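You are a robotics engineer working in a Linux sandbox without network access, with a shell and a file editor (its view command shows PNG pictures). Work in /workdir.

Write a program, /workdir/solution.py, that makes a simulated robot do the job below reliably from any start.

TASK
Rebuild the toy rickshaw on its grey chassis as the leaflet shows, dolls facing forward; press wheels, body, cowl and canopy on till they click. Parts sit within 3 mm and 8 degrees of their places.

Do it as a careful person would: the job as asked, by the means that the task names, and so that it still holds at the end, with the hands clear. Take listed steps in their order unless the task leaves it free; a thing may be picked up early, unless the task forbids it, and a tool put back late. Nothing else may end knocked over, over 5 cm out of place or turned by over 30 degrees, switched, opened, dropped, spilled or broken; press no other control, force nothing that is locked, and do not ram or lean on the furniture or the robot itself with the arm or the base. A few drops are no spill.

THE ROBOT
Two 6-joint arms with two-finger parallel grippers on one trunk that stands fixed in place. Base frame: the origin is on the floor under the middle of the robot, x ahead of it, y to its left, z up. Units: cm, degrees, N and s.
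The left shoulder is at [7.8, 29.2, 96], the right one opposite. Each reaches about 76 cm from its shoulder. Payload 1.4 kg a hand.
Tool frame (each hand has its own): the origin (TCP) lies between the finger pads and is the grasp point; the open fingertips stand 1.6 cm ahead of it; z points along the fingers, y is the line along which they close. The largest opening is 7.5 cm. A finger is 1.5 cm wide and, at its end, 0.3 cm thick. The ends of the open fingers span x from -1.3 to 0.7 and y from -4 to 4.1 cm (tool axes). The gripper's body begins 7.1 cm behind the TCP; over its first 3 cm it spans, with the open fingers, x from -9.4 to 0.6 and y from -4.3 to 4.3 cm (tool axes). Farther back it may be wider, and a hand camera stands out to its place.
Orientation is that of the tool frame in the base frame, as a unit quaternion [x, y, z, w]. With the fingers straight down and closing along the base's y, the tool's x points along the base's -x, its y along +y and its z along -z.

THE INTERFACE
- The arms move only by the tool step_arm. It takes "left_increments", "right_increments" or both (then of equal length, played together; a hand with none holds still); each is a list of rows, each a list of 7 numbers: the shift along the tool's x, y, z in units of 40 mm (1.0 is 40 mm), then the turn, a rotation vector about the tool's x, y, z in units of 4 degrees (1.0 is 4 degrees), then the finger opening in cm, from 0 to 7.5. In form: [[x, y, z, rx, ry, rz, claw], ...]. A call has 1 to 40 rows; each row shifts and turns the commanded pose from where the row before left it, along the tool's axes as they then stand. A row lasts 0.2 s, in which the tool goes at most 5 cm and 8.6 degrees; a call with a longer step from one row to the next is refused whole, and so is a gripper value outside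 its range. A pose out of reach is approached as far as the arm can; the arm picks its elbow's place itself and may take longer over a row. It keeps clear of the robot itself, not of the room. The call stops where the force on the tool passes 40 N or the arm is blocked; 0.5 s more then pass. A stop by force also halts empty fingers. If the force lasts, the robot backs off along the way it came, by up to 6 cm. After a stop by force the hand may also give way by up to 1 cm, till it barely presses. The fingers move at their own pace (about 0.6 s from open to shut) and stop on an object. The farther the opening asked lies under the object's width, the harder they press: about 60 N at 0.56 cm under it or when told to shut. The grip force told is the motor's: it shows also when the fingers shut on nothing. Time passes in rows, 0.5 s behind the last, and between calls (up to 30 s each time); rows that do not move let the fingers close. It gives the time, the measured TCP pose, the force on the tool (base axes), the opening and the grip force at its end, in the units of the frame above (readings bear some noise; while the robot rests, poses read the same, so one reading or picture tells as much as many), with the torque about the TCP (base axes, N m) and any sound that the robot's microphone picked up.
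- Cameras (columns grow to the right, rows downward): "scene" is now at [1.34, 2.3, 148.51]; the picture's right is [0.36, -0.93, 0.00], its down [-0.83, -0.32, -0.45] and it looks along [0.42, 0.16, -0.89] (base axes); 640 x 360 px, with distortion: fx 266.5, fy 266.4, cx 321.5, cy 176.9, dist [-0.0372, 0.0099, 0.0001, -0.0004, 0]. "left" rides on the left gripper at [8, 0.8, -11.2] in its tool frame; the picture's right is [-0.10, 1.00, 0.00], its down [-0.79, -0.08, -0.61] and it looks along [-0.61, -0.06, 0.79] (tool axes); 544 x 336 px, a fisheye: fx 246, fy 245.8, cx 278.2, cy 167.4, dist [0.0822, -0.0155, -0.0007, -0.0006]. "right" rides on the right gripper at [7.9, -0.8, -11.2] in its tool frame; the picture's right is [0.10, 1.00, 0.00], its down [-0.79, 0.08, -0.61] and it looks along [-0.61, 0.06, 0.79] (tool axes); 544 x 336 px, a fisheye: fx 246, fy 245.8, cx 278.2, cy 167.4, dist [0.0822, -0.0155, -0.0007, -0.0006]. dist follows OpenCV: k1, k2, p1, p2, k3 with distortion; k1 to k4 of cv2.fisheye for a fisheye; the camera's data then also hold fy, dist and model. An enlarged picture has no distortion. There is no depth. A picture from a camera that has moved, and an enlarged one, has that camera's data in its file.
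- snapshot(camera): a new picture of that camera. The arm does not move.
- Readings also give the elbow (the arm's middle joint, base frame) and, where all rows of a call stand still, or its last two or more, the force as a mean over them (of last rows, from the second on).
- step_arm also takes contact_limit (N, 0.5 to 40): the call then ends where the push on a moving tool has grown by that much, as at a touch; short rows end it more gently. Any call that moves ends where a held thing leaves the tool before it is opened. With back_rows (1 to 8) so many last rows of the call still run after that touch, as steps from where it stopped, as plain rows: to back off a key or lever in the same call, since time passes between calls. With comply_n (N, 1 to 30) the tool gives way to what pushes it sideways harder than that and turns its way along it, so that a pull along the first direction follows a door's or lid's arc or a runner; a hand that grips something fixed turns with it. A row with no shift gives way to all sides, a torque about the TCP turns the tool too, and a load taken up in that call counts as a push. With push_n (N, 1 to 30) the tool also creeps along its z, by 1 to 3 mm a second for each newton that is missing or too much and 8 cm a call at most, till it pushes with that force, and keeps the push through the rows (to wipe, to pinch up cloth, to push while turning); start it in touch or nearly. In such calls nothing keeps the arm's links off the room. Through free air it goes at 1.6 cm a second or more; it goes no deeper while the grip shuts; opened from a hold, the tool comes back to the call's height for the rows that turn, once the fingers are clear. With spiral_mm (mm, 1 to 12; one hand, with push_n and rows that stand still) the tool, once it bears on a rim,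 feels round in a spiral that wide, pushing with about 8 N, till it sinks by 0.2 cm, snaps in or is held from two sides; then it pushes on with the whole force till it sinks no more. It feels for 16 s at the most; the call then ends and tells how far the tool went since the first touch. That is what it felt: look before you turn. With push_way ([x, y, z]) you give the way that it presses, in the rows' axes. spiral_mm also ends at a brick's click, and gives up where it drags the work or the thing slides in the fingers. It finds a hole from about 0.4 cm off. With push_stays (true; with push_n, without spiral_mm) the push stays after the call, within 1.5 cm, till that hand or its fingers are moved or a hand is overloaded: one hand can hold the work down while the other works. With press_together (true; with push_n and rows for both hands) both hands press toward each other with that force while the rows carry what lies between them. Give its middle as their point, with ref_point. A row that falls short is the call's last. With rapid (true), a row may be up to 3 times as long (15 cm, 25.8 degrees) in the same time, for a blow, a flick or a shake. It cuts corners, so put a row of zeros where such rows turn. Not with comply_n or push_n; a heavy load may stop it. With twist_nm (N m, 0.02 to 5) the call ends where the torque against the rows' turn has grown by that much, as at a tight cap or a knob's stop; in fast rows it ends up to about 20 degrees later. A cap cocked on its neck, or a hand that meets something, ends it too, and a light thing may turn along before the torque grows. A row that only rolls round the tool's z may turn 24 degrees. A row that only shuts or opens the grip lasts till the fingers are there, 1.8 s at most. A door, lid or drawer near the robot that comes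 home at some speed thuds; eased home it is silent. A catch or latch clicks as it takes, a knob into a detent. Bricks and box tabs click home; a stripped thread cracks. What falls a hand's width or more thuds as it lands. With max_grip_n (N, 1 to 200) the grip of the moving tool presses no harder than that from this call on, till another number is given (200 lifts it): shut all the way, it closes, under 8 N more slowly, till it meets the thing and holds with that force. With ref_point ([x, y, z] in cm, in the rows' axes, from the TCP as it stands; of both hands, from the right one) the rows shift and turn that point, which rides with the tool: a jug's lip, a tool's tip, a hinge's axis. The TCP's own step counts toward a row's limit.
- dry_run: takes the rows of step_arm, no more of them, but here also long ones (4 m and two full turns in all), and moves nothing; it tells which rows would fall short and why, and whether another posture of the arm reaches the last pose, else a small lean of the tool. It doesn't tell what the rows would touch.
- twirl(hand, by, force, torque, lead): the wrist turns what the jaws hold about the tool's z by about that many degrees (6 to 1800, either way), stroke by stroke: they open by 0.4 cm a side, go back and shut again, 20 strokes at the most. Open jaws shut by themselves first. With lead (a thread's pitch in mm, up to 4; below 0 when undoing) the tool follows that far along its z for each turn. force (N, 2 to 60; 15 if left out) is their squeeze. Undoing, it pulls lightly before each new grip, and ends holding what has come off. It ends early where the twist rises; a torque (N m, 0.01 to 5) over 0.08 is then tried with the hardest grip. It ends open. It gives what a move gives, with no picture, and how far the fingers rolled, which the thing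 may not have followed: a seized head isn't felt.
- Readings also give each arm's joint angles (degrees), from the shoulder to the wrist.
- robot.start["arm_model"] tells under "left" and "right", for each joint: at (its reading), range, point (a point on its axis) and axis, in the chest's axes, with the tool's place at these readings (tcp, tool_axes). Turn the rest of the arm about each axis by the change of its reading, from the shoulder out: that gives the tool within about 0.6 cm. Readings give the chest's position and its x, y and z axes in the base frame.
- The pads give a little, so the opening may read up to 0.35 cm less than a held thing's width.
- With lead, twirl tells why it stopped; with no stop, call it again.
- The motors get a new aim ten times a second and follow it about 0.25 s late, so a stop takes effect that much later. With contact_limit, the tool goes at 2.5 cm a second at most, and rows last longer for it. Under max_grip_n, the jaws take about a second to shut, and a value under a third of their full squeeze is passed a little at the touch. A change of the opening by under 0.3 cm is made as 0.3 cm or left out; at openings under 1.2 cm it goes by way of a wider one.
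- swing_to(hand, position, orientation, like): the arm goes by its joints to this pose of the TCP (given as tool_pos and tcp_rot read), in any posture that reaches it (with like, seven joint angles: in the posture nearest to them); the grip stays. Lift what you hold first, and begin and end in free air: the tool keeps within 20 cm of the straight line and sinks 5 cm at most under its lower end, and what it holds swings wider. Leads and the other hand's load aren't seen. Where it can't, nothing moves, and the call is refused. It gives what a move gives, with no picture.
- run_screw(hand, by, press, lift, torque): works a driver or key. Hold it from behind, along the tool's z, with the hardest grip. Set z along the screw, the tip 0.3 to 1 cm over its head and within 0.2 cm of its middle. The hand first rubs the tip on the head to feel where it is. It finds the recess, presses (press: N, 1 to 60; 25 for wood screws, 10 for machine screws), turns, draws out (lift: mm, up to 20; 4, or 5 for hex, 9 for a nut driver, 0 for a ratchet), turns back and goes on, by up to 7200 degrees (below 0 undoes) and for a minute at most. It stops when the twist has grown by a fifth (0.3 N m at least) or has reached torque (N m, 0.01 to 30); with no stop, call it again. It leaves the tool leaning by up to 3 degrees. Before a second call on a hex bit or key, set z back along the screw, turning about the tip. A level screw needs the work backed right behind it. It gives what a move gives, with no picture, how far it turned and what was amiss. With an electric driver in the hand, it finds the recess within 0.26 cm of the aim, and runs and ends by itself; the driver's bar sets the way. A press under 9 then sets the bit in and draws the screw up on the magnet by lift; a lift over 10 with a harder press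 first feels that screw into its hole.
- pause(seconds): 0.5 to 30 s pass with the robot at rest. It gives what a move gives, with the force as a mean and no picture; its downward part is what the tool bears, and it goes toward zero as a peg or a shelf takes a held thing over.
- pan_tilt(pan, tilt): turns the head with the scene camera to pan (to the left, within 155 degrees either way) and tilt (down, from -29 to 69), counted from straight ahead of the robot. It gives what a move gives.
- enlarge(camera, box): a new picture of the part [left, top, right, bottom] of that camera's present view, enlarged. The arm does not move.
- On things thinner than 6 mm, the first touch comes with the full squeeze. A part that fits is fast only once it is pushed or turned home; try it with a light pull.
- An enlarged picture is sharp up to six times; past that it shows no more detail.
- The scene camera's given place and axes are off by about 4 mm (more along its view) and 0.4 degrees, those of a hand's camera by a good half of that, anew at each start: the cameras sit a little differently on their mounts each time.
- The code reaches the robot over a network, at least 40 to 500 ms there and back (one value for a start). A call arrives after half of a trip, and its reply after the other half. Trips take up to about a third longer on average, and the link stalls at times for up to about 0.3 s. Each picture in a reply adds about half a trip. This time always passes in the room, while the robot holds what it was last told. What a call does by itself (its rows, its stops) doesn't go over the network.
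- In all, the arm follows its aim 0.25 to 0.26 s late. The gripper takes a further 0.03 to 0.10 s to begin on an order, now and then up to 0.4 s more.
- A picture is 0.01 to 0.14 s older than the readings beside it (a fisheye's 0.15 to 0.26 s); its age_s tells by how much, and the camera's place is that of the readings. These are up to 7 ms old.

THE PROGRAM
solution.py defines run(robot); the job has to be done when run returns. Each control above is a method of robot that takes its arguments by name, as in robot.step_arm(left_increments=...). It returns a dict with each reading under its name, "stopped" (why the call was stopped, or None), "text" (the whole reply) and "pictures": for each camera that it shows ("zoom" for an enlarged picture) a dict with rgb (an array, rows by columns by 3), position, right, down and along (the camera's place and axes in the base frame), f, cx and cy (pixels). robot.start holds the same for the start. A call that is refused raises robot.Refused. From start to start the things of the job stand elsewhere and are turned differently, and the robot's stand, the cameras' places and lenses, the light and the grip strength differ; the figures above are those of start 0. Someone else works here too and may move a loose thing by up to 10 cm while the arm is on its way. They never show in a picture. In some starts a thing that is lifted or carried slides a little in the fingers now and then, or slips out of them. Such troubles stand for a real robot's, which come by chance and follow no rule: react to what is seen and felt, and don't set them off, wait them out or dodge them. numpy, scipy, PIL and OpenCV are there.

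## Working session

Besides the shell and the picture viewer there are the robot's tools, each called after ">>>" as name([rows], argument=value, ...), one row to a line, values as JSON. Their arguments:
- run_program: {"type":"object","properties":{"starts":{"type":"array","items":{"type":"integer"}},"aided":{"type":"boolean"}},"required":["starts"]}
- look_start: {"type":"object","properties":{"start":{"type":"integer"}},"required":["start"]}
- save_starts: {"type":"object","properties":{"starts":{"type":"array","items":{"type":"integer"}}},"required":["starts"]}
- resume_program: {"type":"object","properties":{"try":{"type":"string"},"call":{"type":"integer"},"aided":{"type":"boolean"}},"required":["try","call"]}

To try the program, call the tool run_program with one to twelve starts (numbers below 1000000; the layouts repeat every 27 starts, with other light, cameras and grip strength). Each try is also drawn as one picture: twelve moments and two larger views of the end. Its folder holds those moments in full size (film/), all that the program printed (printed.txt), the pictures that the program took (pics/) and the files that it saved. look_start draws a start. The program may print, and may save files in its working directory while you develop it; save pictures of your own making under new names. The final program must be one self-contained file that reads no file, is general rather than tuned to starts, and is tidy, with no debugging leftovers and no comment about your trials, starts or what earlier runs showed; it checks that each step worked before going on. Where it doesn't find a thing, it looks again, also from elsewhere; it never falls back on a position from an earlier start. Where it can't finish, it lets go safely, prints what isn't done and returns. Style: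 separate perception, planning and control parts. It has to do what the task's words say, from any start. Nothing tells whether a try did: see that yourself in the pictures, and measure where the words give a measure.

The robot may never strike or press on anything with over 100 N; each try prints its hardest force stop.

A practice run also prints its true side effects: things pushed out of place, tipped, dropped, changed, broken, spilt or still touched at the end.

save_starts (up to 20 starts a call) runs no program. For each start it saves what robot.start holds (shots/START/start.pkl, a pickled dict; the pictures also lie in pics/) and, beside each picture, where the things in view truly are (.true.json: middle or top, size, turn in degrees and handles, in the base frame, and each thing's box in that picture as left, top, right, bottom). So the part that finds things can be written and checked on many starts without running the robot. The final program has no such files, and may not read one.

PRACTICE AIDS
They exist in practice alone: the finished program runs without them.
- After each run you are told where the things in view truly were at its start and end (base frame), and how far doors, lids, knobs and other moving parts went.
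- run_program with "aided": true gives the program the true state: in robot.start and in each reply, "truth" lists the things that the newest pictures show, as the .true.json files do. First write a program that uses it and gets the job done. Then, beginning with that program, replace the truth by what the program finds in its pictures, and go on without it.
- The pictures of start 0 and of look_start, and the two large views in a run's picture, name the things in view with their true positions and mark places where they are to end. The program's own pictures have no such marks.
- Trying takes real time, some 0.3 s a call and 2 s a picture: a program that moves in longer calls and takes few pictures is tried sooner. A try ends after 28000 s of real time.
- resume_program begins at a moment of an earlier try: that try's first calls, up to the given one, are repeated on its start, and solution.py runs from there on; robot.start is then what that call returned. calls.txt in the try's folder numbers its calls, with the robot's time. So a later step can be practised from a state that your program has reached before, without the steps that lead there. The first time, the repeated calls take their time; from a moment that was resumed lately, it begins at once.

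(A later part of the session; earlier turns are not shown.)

```bash
cd /workdir && cat src/plan.py
```

```text
import functools
from collections import namedtuple
import numpy as np
from scipy.spatial import cKDTree
from scipy.spatial.distance import cdist
from geo import *
from parts import *


def _hand_spheres():
    """Spheres (x, y, z, radius) in the tool frame that stand for the shut hand, and how each moves as it opens."""
    sections, rows = np.array(FINGER_SECTIONS)[::-1], []
    for z in (1.48, 1.25, 0.95, 0.6, 0.2, -0.25, -0.8, -1.4, -2.1, -2.9, -3.8, -4.8, -5.9):
        xf, a, b, xb, c, d = (np.interp(z, sections[:, 0], column) for column in sections.T[1:])
        for s in np.linspace(0, 1, 4 if z > 0.9 else 6):
            inner, outer = a + s * (c - a), b + s * (d - b)
            radius = (outer - inner) / 2
            x = xf - 0.7 * radius + s * (xb - xf + 1.4 * radius)
            rows += [(x, side * (inner + radius), z, radius - 0.03 * min(z, 0), side / 2) for side in (-1, 1)]
    rows += [(x, y, -7.9, 1.9, 0) for x in np.linspace(-8.2, -0.5, 4) for y in np.linspace(-4.2, 4.2, 5)]
    rows += [(x, 0, -12.2, 1.5, 0) for x in (0, 2, 4, 6)]
    rows = np.array([*rows, (8.1, 0, -12.7, 3.0, 0), (-4.4, 0, -12.5, 4.0, 0), (-4.4, 0, -17, 5.0, 0)])
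    return rows[:, :4], np.outer(rows[:, 4], (0, 1, 0, 0))


HAND, OPENING = _hand_spheres()
SIGHT_LINE = np.linspace((1.2, 0, -0.4, 0.25), (6.4, 0, -8.7, 0.25), 10)  # from the fingertips to the hand's camera
FINGERTIP = np.array([0.25, 0, 1.52])


def moved(t, spheres):
    points = apply(t, spheres[..., :3])
    return np.concatenate([points, np.broadcast_to(spheres[..., 3:], (*points.shape[:-1], 1))], -1)


def hand_spheres(tools, width):
    return moved(tools, HAND + np.multiply.outer(width, OPENING))


def arm_spheres(hand, tools, joints, width, load=None):
    """Spheres in the room for an arm with its hand and the spheres that ride in it."""
    axes = hand.chain.forward(joints)[1]
    links = np.stack([axes[..., a, :] + s * (axes[..., a + 1, :] - axes[..., a, :])
                      for a in (1, 2) for s in (0.25, 0.5, 0.75, 1)], -2)
    links = np.concatenate([links, np.full_like(links[..., :1], 5.5)], -1)
    return np.concatenate([hand_spheres(tools, width), links, *([] if load is None else [moved(tools, load)])], -2)


def lowest(spheres):
    return (spheres[..., 2] - spheres[..., 3]).min(-1)


def gap_between(spheres, others):
    """The gap between each of some sets of spheres and one other set."""
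    flat = spheres.reshape(-1, 4)
    gaps = np.full(len(flat), 9.0)
    low, high = others[:, :3].min(0) - 13, others[:, :3].max(0) + 13
    near = np.all((flat[:, :3] > low) & (flat[:, :3] < high), 1)
    gaps[near] = (cdist(flat[near, :3], others[:, :3]) - others[:, 3]).min(1) - flat[near, 3]
    return gaps.reshape(spheres.shape[:-1]).min(-1)


def in_batches(function, tools, widths):
    widths = np.broadcast_to(widths, len(tools))
    return np.concatenate([[], *(function(tools[i:i + 100], widths[i:i + 100]) for i in range(0, len(tools), 100))])


def penalty(room, ample, least):
    """The cost of having so much room: none if it is ample, endless under the least."""
    return np.where(room < least, np.inf, 4 * np.clip((ample - room) / (ample - least), 0, 1) ** 2)


def reach_cost(hand, tools, *others):
    """How awkward it is for a hand to reach tool poses, and with each the poses that go with it."""
    return penalty(np.min([hand.solve(t)[1] for t in (tools, *others)], 0), 20, 3)


class Room:
    """What a hand has to keep clear of, as things stand now; with `alone`, the other arm is thought away."""

    def __init__(self, hand, ignore=(), alone=False):
        rig, mate = hand.rig, hand.rig.other(hand)
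        self.hand, self.level = hand, rig.level
        self.placed = [(thing.shape, thing.pose) for thing in rig.things if thing.found and thing not in ignore
                       and thing.holder is not hand and not (alone and thing.holder)]
        self.placed += [(BASE_PLATE, np.eye(4)), (MAST, np.eye(4)), *rig.fences]
        self.mate = None if alone else arm_spheres(mate, mate.tool.pose, mate.joints, mate.width)
        self.load = hand.load_spheres()

    def gaps(self, tools, width, load=None, table=True):
        """The least clearance of the arm at each pose, up to 2 cm."""
        return self.clearances(tools, width, load, table).min(0)

    def clearances(self, tools, width, load=None, table=True):
        """How far the arm is at each pose from the things, and from the other arm."""
        spheres = arm_spheres(self.hand, tools, self.hand.solve(tools)[0], width, load)
        flat = spheres[..., :3].reshape(-1, 3)
        low, high = flat.min(0), flat.max(0)
        gaps = [shape.gap(t, spheres) for shape, t in self.placed
                if norm(apply(t, shape.middle) - np.clip(apply(t, shape.middle), low, high)) < shape.reach + 7]
        gaps.append(np.minimum(lowest(spheres) - self.level + (0 if table else 0.7), 2))
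        return np.array([np.min(gaps, 0), gaps[-1] + 9 if self.mate is None else gap_between(spheres, self.mate)])

    def crowding(self, costs, tools, widths):
        """Adds to the finite costs of grasping at tool poses what the nearness of things costs."""
        costs, open_ = costs.copy(), np.flatnonzero(np.isfinite(costs))
        gaps = functools.partial(self.gaps, table=False)
        tight = in_batches(gaps, tools[open_], widths[open_] + TIGHT)
        spare, roomy = tight.copy(), (tight > 0.02) & (tight < 1)
        spare[roomy] = np.minimum(tight[roomy], in_batches(gaps, tools[open_[roomy]], widths[open_[roomy]] + SPARE))
        nearness = np.minimum(penalty(spare, 0.7, 0.02), 3 + penalty(tight, 0.7, -0.03))
        costs[open_] += nearness + 3 * self.is_blind(tools[open_])
        return costs

    def is_blind(self, tools):
        """At which poses something stands between the camera and the fingertips."""
        return np.any([shape.gap(t, moved(tools, SIGHT_LINE), 0.1) < 0 for shape, t in self.placed], 0)

    def opening(self, tool, width):
        """How wide the fingers may open about something of this width, and not come too near a thing by that."""
        widths = np.minimum(7.5, width + np.linspace(SPARE, TIGHT, 12))
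        gaps = np.min([shape.gap(t, hand_spheres(tool, widths)[:, :, None]) for shape, t in self.placed], 0)
        return widths[np.argmax(np.all(gaps > np.minimum(0.2, gaps[-1] - 0.04), 1))]

    def route(self, goal, width, berth=None, margin=1.5):
        """Poses that lead to `goal` by a margin clear of everything, and by a berth of the other arm; or None."""
        hand, berth = self.hand, berth or self.hand.rig.berth
        start, (end, leeway) = hand.joints, hand.solve(goal)
        if leeway < 0:
            return None
        ends = hand.chain.pose(np.array([start, end]))
        tight, low = self.clearances(ends, width, self.load), self.heights(ends, width)
        for vias in self._detours(start, end):
            corners = [start, *vias, end]
            legs = [np.linspace(a, b, 2 + int(np.abs(b - a) @ [1, 1, 0.8, 0.5, 0.4, 0.3] / 3))[1:]
                    for a, b in zip(corners, corners[1:])]
            poses = hand.chain.pose(np.vstack(legs))
            away = cdist(poses[:, :3, 3], ends[:, :3, 3]) + angle_between(poses[:, None], ends) / 20
            needs = np.minimum([[margin], [berth]], np.min(tight[:, None] - 0.1 + 0.2 * away, 2))
            cruising = np.minimum(5, np.min(low - 2 + 0.5 * cdist(poses[:, :2, 3], ends[:, :2, 3]), 1))
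            clear = (np.all(self.clearances(poses[::step], width, self.load) >= needs[:, ::step]) for step in (6, 1))
            if np.all(self.heights(poses, width) > cruising) and all(clear):
                return [*poses[:-1], goal]
        return None

    def way_out(self, width):
        """Poses that lead by small steps to where there is more room; none if there is enough here."""
        steps, way = np.stack(np.meshgrid(*[(0, -0.7, 0.7)] * 3), -1).reshape(-1, 3), [self.hand.tool.pose]
        for _ in range(10):
            tools = pose(steps) @ way[-1]
            room = [1, 0.5] @ np.minimum(self.clearances(tools, width, self.load), [[1.6], [4]])
            best = np.argmax(room - 0.02 * norm(steps) - 9 * (self.hand.solve(tools)[1] < 1))
            if best == 0:
                break
            way.append(tools[best])
        return way[1:]

    def heights(self, tools, width):
        """How far the hand and its load are over the table."""
        spheres = [hand_spheres(tools, width), *([] if self.load is None else [moved(tools, self.load)])]
        return lowest(np.concatenate(spheres, -2)) - self.level

    def raised(self, joints, height):
        """Joint angles with the tool higher up, and nearer to the shoulder where it has to be."""
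        t = self.hand.chain.pose(joints)
        inward = unit((self.hand.chain.base - t[:3, 3]) * [1, 1, 0])
        found, leeway = self.hand.solve(pose(np.outer([0, 2, 5, 9, 14], inward) + height * UP) @ t)
        return found[np.argmax(leeway > 1)] if leeway.max() > 1 else joints

    def drawn_back(self, joints, distance):
        found, leeway = self.hand.solve(self.hand.chain.pose(joints) @ shift(z=-distance))
        return found if leeway > 1 else joints

    def _detours(self, start, end):
        yield []
        for way in (3, 7, 14):
            for aside in (self.raised, self.drawn_back):
                first, last = aside(start, way), aside(end, way)
                yield from ([first], [last], [first, last])
        random = np.random.default_rng(0)
        for _ in range(80):
            first, last = (random.choice([self.raised, self.drawn_back])(q, random.uniform(2, 14))
                           for q in (start, end))
            middle = first + (last - first) * random.uniform(0, 1, 6) + random.normal(0, 1, 6) * [15, 0, 0, 0, 10, 20]
            middle = self.raised(middle + [0, -random.uniform(0, 30), 0, 0, 0, 0], random.uniform(0, 8))
            if self.hand.chain.leeway(middle) > 2:
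                yield [first, middle, last]


Grasps = namedtuple("Grasps", "pose width cost")  # tool poses in a thing's frame, with what belongs to each
SPARE, TIGHT = 1.0, 0.45  # by how much the fingers open wider than what they take, with room and without
PAD_GIVE = 0.09  # by how much the opening reads less than what is gripped
PAD_POINTS = [  # x and z of the points of the pads that may hold a thing, and what that costs
    (0.25, 1.34, 5.0), (0.27, 1.22, 2.0), (-0.1, 1.22, 2.5), (0, 1.05, 1.0), (-0.12, 0.62, 0.3), (-0.25, 0.17, 0.0)]


@functools.lru_cache(maxsize=32)
def grasps_of(shape):
    """Every way to close the fingers on a shape's pinches without touching it elsewhere."""
    poses, widths, costs = [], [], []
    for middle, axis, width, cost in shape.pinches:
        for sign in (1, -1):
            closing = sign * direction(axis)
            along = -UP if abs(closing[2]) < 0.99 else direction("x")
            first = pose(middle, frame_along(along - closing * (along @ closing), closing))
            for x, z, shallowness in PAD_POINTS:
                poses += list(first @ turn("y", np.arange(0, 360, 9)) @ shift(-x, 0, -z))
                widths += [width] * 40
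                costs += [cost + shallowness] * 40
    poses, widths, costs = np.array(poses), np.array(widths), np.array(costs)
    free = in_batches(lambda tools, width: shape.gap(np.eye(4), hand_spheres(tools, width + 0.4)), poses, widths) > 0.05
    return Grasps(poses[free], widths[free], costs[free])


def present_grasp(thing):
    """The grasp in which a thing is held. It can be kept, but not be taken anew."""
    return Grasps(inv(thing.local)[None], np.array([thing.holder.width + PAD_GIVE]), np.array([np.inf]))


def lean(tools):
    """By how many degrees tools point away from straight down."""
    return angle_to(tools[..., :3, 2], -UP)


def visit_costs(hand, shape, grasps, places):
    """For each place and grasp, how awkward it is to have the hand there. At all places the shape lies alike."""
    support = apply(places[0], shape.corners)[:, 2].min()
    least = np.where(np.isfinite(grasps.cost), 0.04, -0.15)
    clear = np.flatnonzero(lowest(hand_spheres(places[0] @ grasps.pose, grasps.width + SPARE)) > support + least)
    costs = np.full((len(places), len(grasps.pose)), np.inf)
    for row, place in zip(costs, places):
        tools = place @ grasps.pose[clear]
        row[clear] = reach_cost(hand, tools, tools @ shift(z=-3), shift(z=2.5) @ tools) + (lean(tools) / 40) ** 2
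    return costs


Step = namedtuple("Step", "kind hand grasp width place")


class Ways:
    """Finds the cheapest chain of takes, puts and handovers that ends in a grasp fit for a purpose.
    `purpose(hand, grasps)` gives each grasp's cost for it. A state is a hand together with a grasp."""

    PUT, PASS = 6.0, 16.0

    def __init__(self, rig, thing, purpose, hands):
        self.rig, self.thing, self.hands = rig, thing, hands
        self.spin, self.holder = thing.free_spin(), thing.holder
        self.grasps = grasps_of(thing.shape)._replace(pose=self.spin @ grasps_of(thing.shape).pose)
        if self.holder:
            self.grasps = Grasps(*map(np.concatenate, zip(self.grasps, present_grasp(thing))))
        self.count = len(self.grasps.pose)
        self.grip_costs = np.concatenate([self.grasps.cost + thing.misses(hand, self.grasps.pose) for hand in hands])
        self.end_costs = np.concatenate([purpose(hand, self.grasps) for hand in hands])
        self.rooms = [Room(hand, thing.members, alone=True) for hand in hands]
        self.places, self.place_costs = np.zeros((0, 4, 4)), np.zeros(0)
        self.visits = np.zeros((0, len(self.grip_costs)))
        self.handy, self.passes, self.checked = [], None, set()
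        if self.holder:
            self.start = np.full(len(self.grip_costs), np.inf)
            self.start[(hands.index(self.holder) + 1) * self.count - 1] = 0
        else:
            self.start = self._crowded(thing.pose, self._visits(thing.pose[None])[0]) + self.grip_costs

    def next_step(self):
        """What to do now; None if there is no way. A thing that lies on the vehicle is taken in any way it can be."""
        stages = (None, self.PUT + 3), (self._add_places, self.PASS + 12), (self._add_passes, np.inf)
        for widen, good_enough in stages:
            if widen:
                widen()
            cost, states, vias = self._cheapest()
            while cost < good_enough and not self._confirm(states, vias):
                cost, states, vias = self._cheapest()
            if cost < good_enough:
                if not self.holder or not vias:
                    return self._step("keep" if self.holder else "take", states[0])
                if vias[0] >= 0:
                    return self._step("put", states[0], self.places[vias[0]])
                return self._step("pass", states[1], self._meeting(*states[:2]))
        astray = not self.holder and self.thing.parent is not self.rig.table
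        return self._step("take", self.start.argmin()) if astray and np.isfinite(self.start.min()) else None
< truncated lines 282-304 >
...esent)
            along = self.grasps.pose[self.handy, :3, 2]
            self.passes = np.where(along @ along.T < 0.3, self.PASS, np.inf)

    def _cheapest(self):
        """The cost, the states, and between them the places (-1 for a handover) of the best way, as far as known."""
        costs, trail, best, everyone = self.start, [], (np.inf, [], []), np.arange(len(self.start))
        for _ in range(4):
            states, vias = [int(np.argmin(costs + self.end_costs))], []
            if (costs + self.end_costs)[states[0]] < best[0]:
                cost = (costs + self.end_costs)[states[0]]
                for before, via in trail[::-1]:
                    states, vias = [int(before[states[0]]), *states], [int(via[states[0]]), *vias]
                best = cost, states, vias
            if not len(self.places) or costs.min() + self.PUT >= best[0]:
                break
            putting = self.visits + costs
            taking = self.visits + (putting.min(1) + self.place_costs)[:, None]
            via = taking.argmin(0)
            before, reached = putting.argmin(1)[via], taking[via, everyone]
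            for giver in range(2 if len(self.handy) else 0):
                givers, takers = self.handy + giver * self.count, self.handy + (1 - giver) * self.count
                passing = self.passes + costs[givers, None]
                better = passing.min(0) < reached[takers]
                takers = takers[better]
                reached[takers], via[takers] = passing.min(0)[better], -1
                before[takers] = givers[passing.argmin(0)[better]]
            costs = reached + self.grip_costs
            trail.append((before, via))
        return best

    def _confirm(self, states, vias):
        """Looks closer at the first leg that was only thought to be free; tells whether all of them were known."""
        for giver, taker, via in zip(states, states[1:], vias):
            if via >= 0:
                if via not in self.checked:
                    self.checked.add(via)
                    self.visits[via] = self._crowded(self.places[via], self.visits[via])
                    return False
                continue
            pair = np.searchsorted(self.handy, [giver % self.count, taker % self.count])
            for grasp in pair:
                if (grasp,) not in self.checked:
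                    self.checked.add((grasp,))
                    open_ = np.flatnonzero(np.isfinite(self.passes[grasp]))
                    poses, widths, _ = (column[self.handy] for column in self.grasps)
                    mates = hand_spheres(poses[open_], widths[open_] + 0.5)
                    gaps = gripper(round(widths[grasp] + 0.4, 1)).gap(poses[grasp], mates)
                    self.passes[grasp, open_] = self.passes[open_, grasp] = self.PASS + 2 * penalty(gaps, 0.9, 0.15)
                    return False
            if self._meeting(giver, taker) is None:
                self.passes[tuple(pair)] = np.inf
                return False
        return True

    def _meeting(self, *states):
        middle = pose(self.thing.shape.middle)
        sides = [(step.hand, inv(middle) @ step.grasp, step.width + SPARE)
                 for step in (self._step(None, s) for s in states)]
        found = meeting(self.rig, *sides, 180, self.thing.shape.reach)
        return None if found is None else found[1] @ inv(middle)


def meeting(rig, first, second, slant, reach, push=0):
    """A place over the table where two hands can work on one thing, and its cost. Each side is a hand, its tool's
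    pose in the frame that is sought, and its opening. That frame's z slants by so many degrees at most.
    Along it the first hand is to push against the second with so many newtons."""
    random, count = np.random.default_rng(0), 12000
    turns = turn("z", random.uniform(0, 360, count))
    turns = turns @ turn("x", np.degrees(np.arccos(random.uniform(np.cos(np.radians(slant)), 1, count))))
    turns = turns @ turn("z", random.uniform(0, 360, count))
    offsets = random.uniform((-4, -10, 3), (12, 10, 24), (count, 3))
    frames = pose(rig.site[:3, 3] + offsets) @ turns
    costs = offsets[:, 2] / 4 + norm(offsets[:, :2]) / 8 + 2 * (angle_to(frames[:, :3, 2], UP) / slant) ** 2
    for (hand, tool, _), force in ((first, push), (second, -push)):
        frames, costs = frames[np.isfinite(costs)], costs[np.isfinite(costs)]
        joints, leeway = hand.solve(frames @ tool)
        strained = hand.chain.leeway(hand.chain.strained(joints, force * frames[:, :3, 2]))
        leeway = np.minimum(leeway, hand.solve(frames @ tool @ shift(z=-4))[1])
        costs = costs + 2 * penalty(leeway, 25, 7) + 0.6 * np.maximum(6 - strained, 0)
    order = np.argsort(costs)[:min(120, np.isfinite(costs).sum())]
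    ball = np.array([[0, 0, 0, reach]])
    for batch in (order[start:start + 15] for start in range(0, len(order), 15)):
        gaps = [Room(hand, alone=True).gaps(frames[batch] @ tool, width, moved(inv(tool), ball))
                for hand, tool, width in (first, second)]
        for index in batch[np.min(gaps, 0) > 1.8]:
            arms = [arm_spheres(hand, frames[index] @ tool, hand.solve(frames[index] @ tool)[0], width)
                    for hand, tool, width in (first, second)]
            if min(gap_between(a[a[:, 3] > 1.4], b) for a, b in (arms, arms[::-1])) > 0.8:
                return costs[index], frames[index]
    return None


SIGHTS = np.array([turn("z", azimuth) @ turn("y", 90 + dip) for dip in (12, 24, 36, 50, 65, 85)
                   for azimuth in range(0, 360, 15 if dip < 60 else 40)])


def viewpoints(hand, point, wish, distances, room, berth):
    """Free poses of the tool from which its camera sees a point past the fingers, the best first.
    `wish(directions)` tells what each direction of sight costs; the later distances cost more."""
    sights, axes = SIGHTS[:, :3, 2], (SIGHTS @ (turn("z", np.arange(0, 360, 24)) @ turn("y", 21))[:, None])[..., :3, :3]
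    tools = pose(point - np.multiply.outer(distances, sights)[:, None] - axes @ hand.camera.local[:3, 3], axes)
    joints, leeway = hand.solve(tools)
    costs = wish(sights) + penalty(leeway, 15, 3) + np.abs(joints - hand.joints) @ [1, 1, 0.7, 0.5, 0.5, 0.3] / 80
    costs += penalty(tools[..., 0, 3] - hand.chain.base[0], 20, 10)
    costs, tools = (costs + 1.2 * np.arange(len(distances))[:, None, None]).ravel(), tools.reshape(-1, 4, 4)
    order = np.argsort(costs)[:min(4000, np.isfinite(costs).sum())]
    for batch in (order[start:start + 40] for start in range(0, len(order), 40)):
        yield from tools[batch[np.all(room.clearances(tools[batch], hand.width, room.load).T > (1.7, berth), 1)]]


def poke(hand, thing, point, way):
    """The cost and the best pose for the shut fingers to stand before a point of a thing and push it by a way."""
    along, room, random = unit(way), Room(hand, [thing], alone=True), np.random.default_rng(0)
    axes = (turn("z", random.uniform(0, 360, 9000)) @ turn("y", random.uniform(100, 175, 9000))
            @ turn("z", random.uniform(0, 360, 9000)))
    axes = axes[np.abs(axes[:, :3, 2] @ along - 0.2) < 0.6]
    tips = point + 0.3 * unit(np.cross(along, np.cross(axes[:, :3, 2], along))) - 0.5 * along
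    tools = pose(tips) @ axes @ shift(*-FINGERTIP)
    costs = reach_cost(hand, tools, tools @ shift(z=-4)) + 2 * (axes[:, :3, 2] @ along) ** 2
    tools, costs = tools[np.isfinite(costs)], costs[np.isfinite(costs)]
    for _ in range(4):
        gaps = in_batches(lambda some, width: thing.shape.gap(thing.pose, hand_spheres(some, width)), tools, 0.0)
        tools = pose(np.outer(np.minimum(gaps - 0.2, 0), along)) @ tools
    costs[gaps < 0.15] = np.inf
    for stage in (tools, pose(way + 0.2 * along) @ tools, tools @ shift(z=-2), tools @ shift(z=-4)):
        open_ = np.flatnonzero(np.isfinite(costs))
        gaps = in_batches(room.gaps, stage[open_], 0.0)
        costs[open_] += penalty(gaps, 0.8, 0.12) + 0.75 * room.is_blind(tools[open_])
    return min(zip(costs, tools), key=lambda option: option[0], default=(np.inf, None))


def hidden(points, sights, placed):
    """For each direction of sight, the share of some points that shapes at their poses would hide."""
    lines = points[:, None] - np.multiply.outer(np.arange(1.0, 14, 0.7), sights).transpose(1, 0, 2)[:, None]
    lines = np.concatenate([lines, np.full_like(lines[..., :1], 0.2)], -1)
    return np.mean(np.min([np.ones(lines.shape[:2]), *(shape.gap(t, lines, 0.1) for shape, t in placed)], 0) < 0, 1)


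def likeliest_aim(misses):
    """By how much a seat most likely lies beside where it is seen, given the places at which a part has missed it."""
    spots = np.stack(np.meshgrid(*[np.linspace(-0.4, 0.4, 33)] * 2), -1).reshape(-1, 2)
    hits = np.exp(-(cdist(spots, np.vstack([spots, *misses])) / 0.13) ** 2)
    odds = np.exp(-0.5 * (norm(spots) / 0.15) ** 2) * np.prod(1 - 0.85 * hits[:, len(spots):], 1)
    return spots[np.argmax(odds @ hits[:, :len(spots)])]


GROUND = np.stack(np.meshgrid(np.arange(14.0, 100), np.arange(-65.0, 95), indexing="ij"), -1)


def on_ground(chart, points):
    """Looks points up in a chart that has a value for each point of the ground."""
    cells = np.clip(np.rint(points[..., :2] - GROUND[0, 0]).astype(int), 0, np.array(chart.shape) - 1)
    return chart[cells[..., 0], cells[..., 1]]


def free_room(rig, ignore):
    """Charts of how far the table's edge or the nearest thing is, and of where a tray is."""
    points = np.dstack([GROUND, np.full(rig.ground.shape, rig.level)])
    room, on_tray = rig.ground, np.zeros(rig.ground.shape, bool)
    for thing in rig.things:
        if thing.found and not thing.holder and thing not in ignore:
            if thing.shape.reach < 15:
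                gaps = cKDTree(apply(thing.pose, thing.shape.skin[:, :3])[:, :2]).query(GROUND)[0] - 0.5
            else:
                middle, high = thing.shape.middle, thing.shape.high
                beyond = (np.abs(apply(inv(thing.pose), points) - middle) - (high - middle))[..., :2]
                gaps = norm(np.maximum(beyond, 0))
                if thing.shape is TRAY:
                    on_tray |= gaps == 0
                    gaps = np.maximum(gaps, -beyond.max(-1) - 0.8)
            room = np.minimum(room, gaps)
    return room, on_tray


def distances_out(rig, points):
    """How far points lie from each arm's base, along the table."""
    return np.array([norm((points - hand.chain.base)[..., :2]) for hand in rig.hands])


def free_frames(rig, thing, size, trays):
    """Level frames on the table or a tray, by spot and heading, and the room about a footprint of this half size."""
    room, on_tray = free_room(rig, thing.members)
    spots = GROUND[(room > size.min() + 1) & (trays | ~on_tray)]
    spots = np.column_stack([spots, rig.level + TRAY_FLOOR * on_ground(on_tray, spots)])
    spots = spots[distances_out(rig, spots).min(0) < 56]
    frames = pose(spots)[:, None] @ turn("z", np.arange(0, 360, 20))
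    footprint = np.stack(np.meshgrid(*(np.linspace(-s, s, int(s / 1.3) + 2) for s in size), 0), -1).reshape(-1, 3)
    return frames, on_ground(room, apply(frames, footprint)).min(-1)


def free_places(rig, thing, rest):
    """Where a thing can be laid in a rest, and the costs: for each heading, a place for both hands and one for each."""
    frames, room = free_frames(rig, thing, np.abs(apply(rest, thing.shape.corners)[:, :2]).max(0), True)
    stretch = np.maximum(np.abs(distances_out(rig, frames[..., :3, 3]) - 40) - 4, 0) / 3
    costs = penalty(room, 5, 1.2) + norm((frames - rig.site)[..., :3, 3]) / 30
    best = np.zeros(costs.shape, bool)
    for each in (*stretch, stretch.max(0)) if len(frames) else ():
        best[(costs + each).argmin(0), np.arange(costs.shape[1])] = True
    best &= np.isfinite(costs)
    return frames[best] @ rest, costs[best]


def dropping_spot(hand, thing):
    """The handiest pose of the tool that has the fingertips on the table, with room for a thing all round; or None."""
    frames, room = free_frames(hand.rig, thing, np.full(2, thing.shape.reach), False)
    tools = (frames @ turn("y", 180) @ shift(*-FINGERTIP)).reshape(-1, 4, 4)
    costs = (penalty(room.ravel(), 8, -2) + reach_cost(hand, tools, shift(z=2 * thing.shape.reach) @ tools)
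             + apart(tools, hand.tool.pose) / 20)
    return tools[costs.argmin()] if np.isfinite(costs).any() else None


def sites(rig, chassis):
    """Level poses on the bare table for the middle of the vehicle, some for each heading, and their costs.
    It is best for each arm to have one of its sides."""
    frames, room = free_frames(rig, chassis, np.array([8.2, 3.7]), False)
    distances = distances_out(rig, frames[..., :3, 3])
    costs = 2 * penalty(room, 7, 1.5) + (np.maximum(distances - 46, 0) + np.maximum(34 - distances, 0)).sum(0) / 2
    best = np.isfinite(costs) & (np.argsort(np.argsort(costs, 0), 0) < 8)
    return frames[best], costs[best] + 12 * frames[best][:, 1, 0] ** 2


def lying_odds(rig, lost, ground, placed):
    """How likely it is for each point of the ground that one of some lost things lies there: near where it was,
    about a tray, or among parts whose tray is not yet found."""
    def about(point):
        return np.exp(-0.5 * (norm((ground - point)[..., :2]) / 9) ** 2)

    trays = [t for shape, t in placed if shape is TRAY]
    odds = (0.05 if 0 < len(lost) < 3 else 0.6) * (rig.ground > -2) * (distances_out(rig, ground).min(0) < 58)
    odds += sum(2 * about(thing.middle) for thing in lost if thing.parent is not None)
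    odds += sum(np.all(np.abs(apply(inv(t), ground)[..., :2]) < TRAY.high[:2] + 5, -1) for t in trays)
    if any(thing.shape is TRAY and thing.parent is None for thing in lost):
        odds += sum(2 * about(t[:3, 3]) for shape, t in placed if shape.pinches and shape is not CHASSIS
                    and all(norm((t - tray)[:3, 3]) > 22 for tray in trays))
    balls = np.dstack([ground, np.zeros(odds.shape)])[:, :, None]
    for shape, t in placed:
        odds *= shape.gap(t, balls) > 0
    return odds


def bounds(rig, points, brinks):
    """From points that are known to be over the table, and its front edge if that was seen: a chart of how far inside
    its edge each point of the ground is at least, and fences before what may stand beside and behind."""
    frame = max(brinks, key=lambda brink: -apply(inv(brink), points.mean(0))[0], default=np.eye(4))
    low, high = (function(apply(inv(frame), points)[:, :2], 0) for function in (np.min, np.max))
    low[0] = min(low[0], 2.5) if brinks else low[0]
    ground = (GROUND - frame[:2, 3]) @ frame[:2, :2]
    left, right, back = max(points[:, 1].max() + 9, 58), min(points[:, 1].min() - 9, -58), points[:, 0].max() + 12
    fences = [shift(y=left) @ turn("z", 90), shift(y=right) @ turn("z", -90), shift(back, 0, -68)]
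    return np.minimum(ground - low, high - ground).min(-1) + 1.5, [(WALL, rig.table.pose @ fence) for fence in fences]
```

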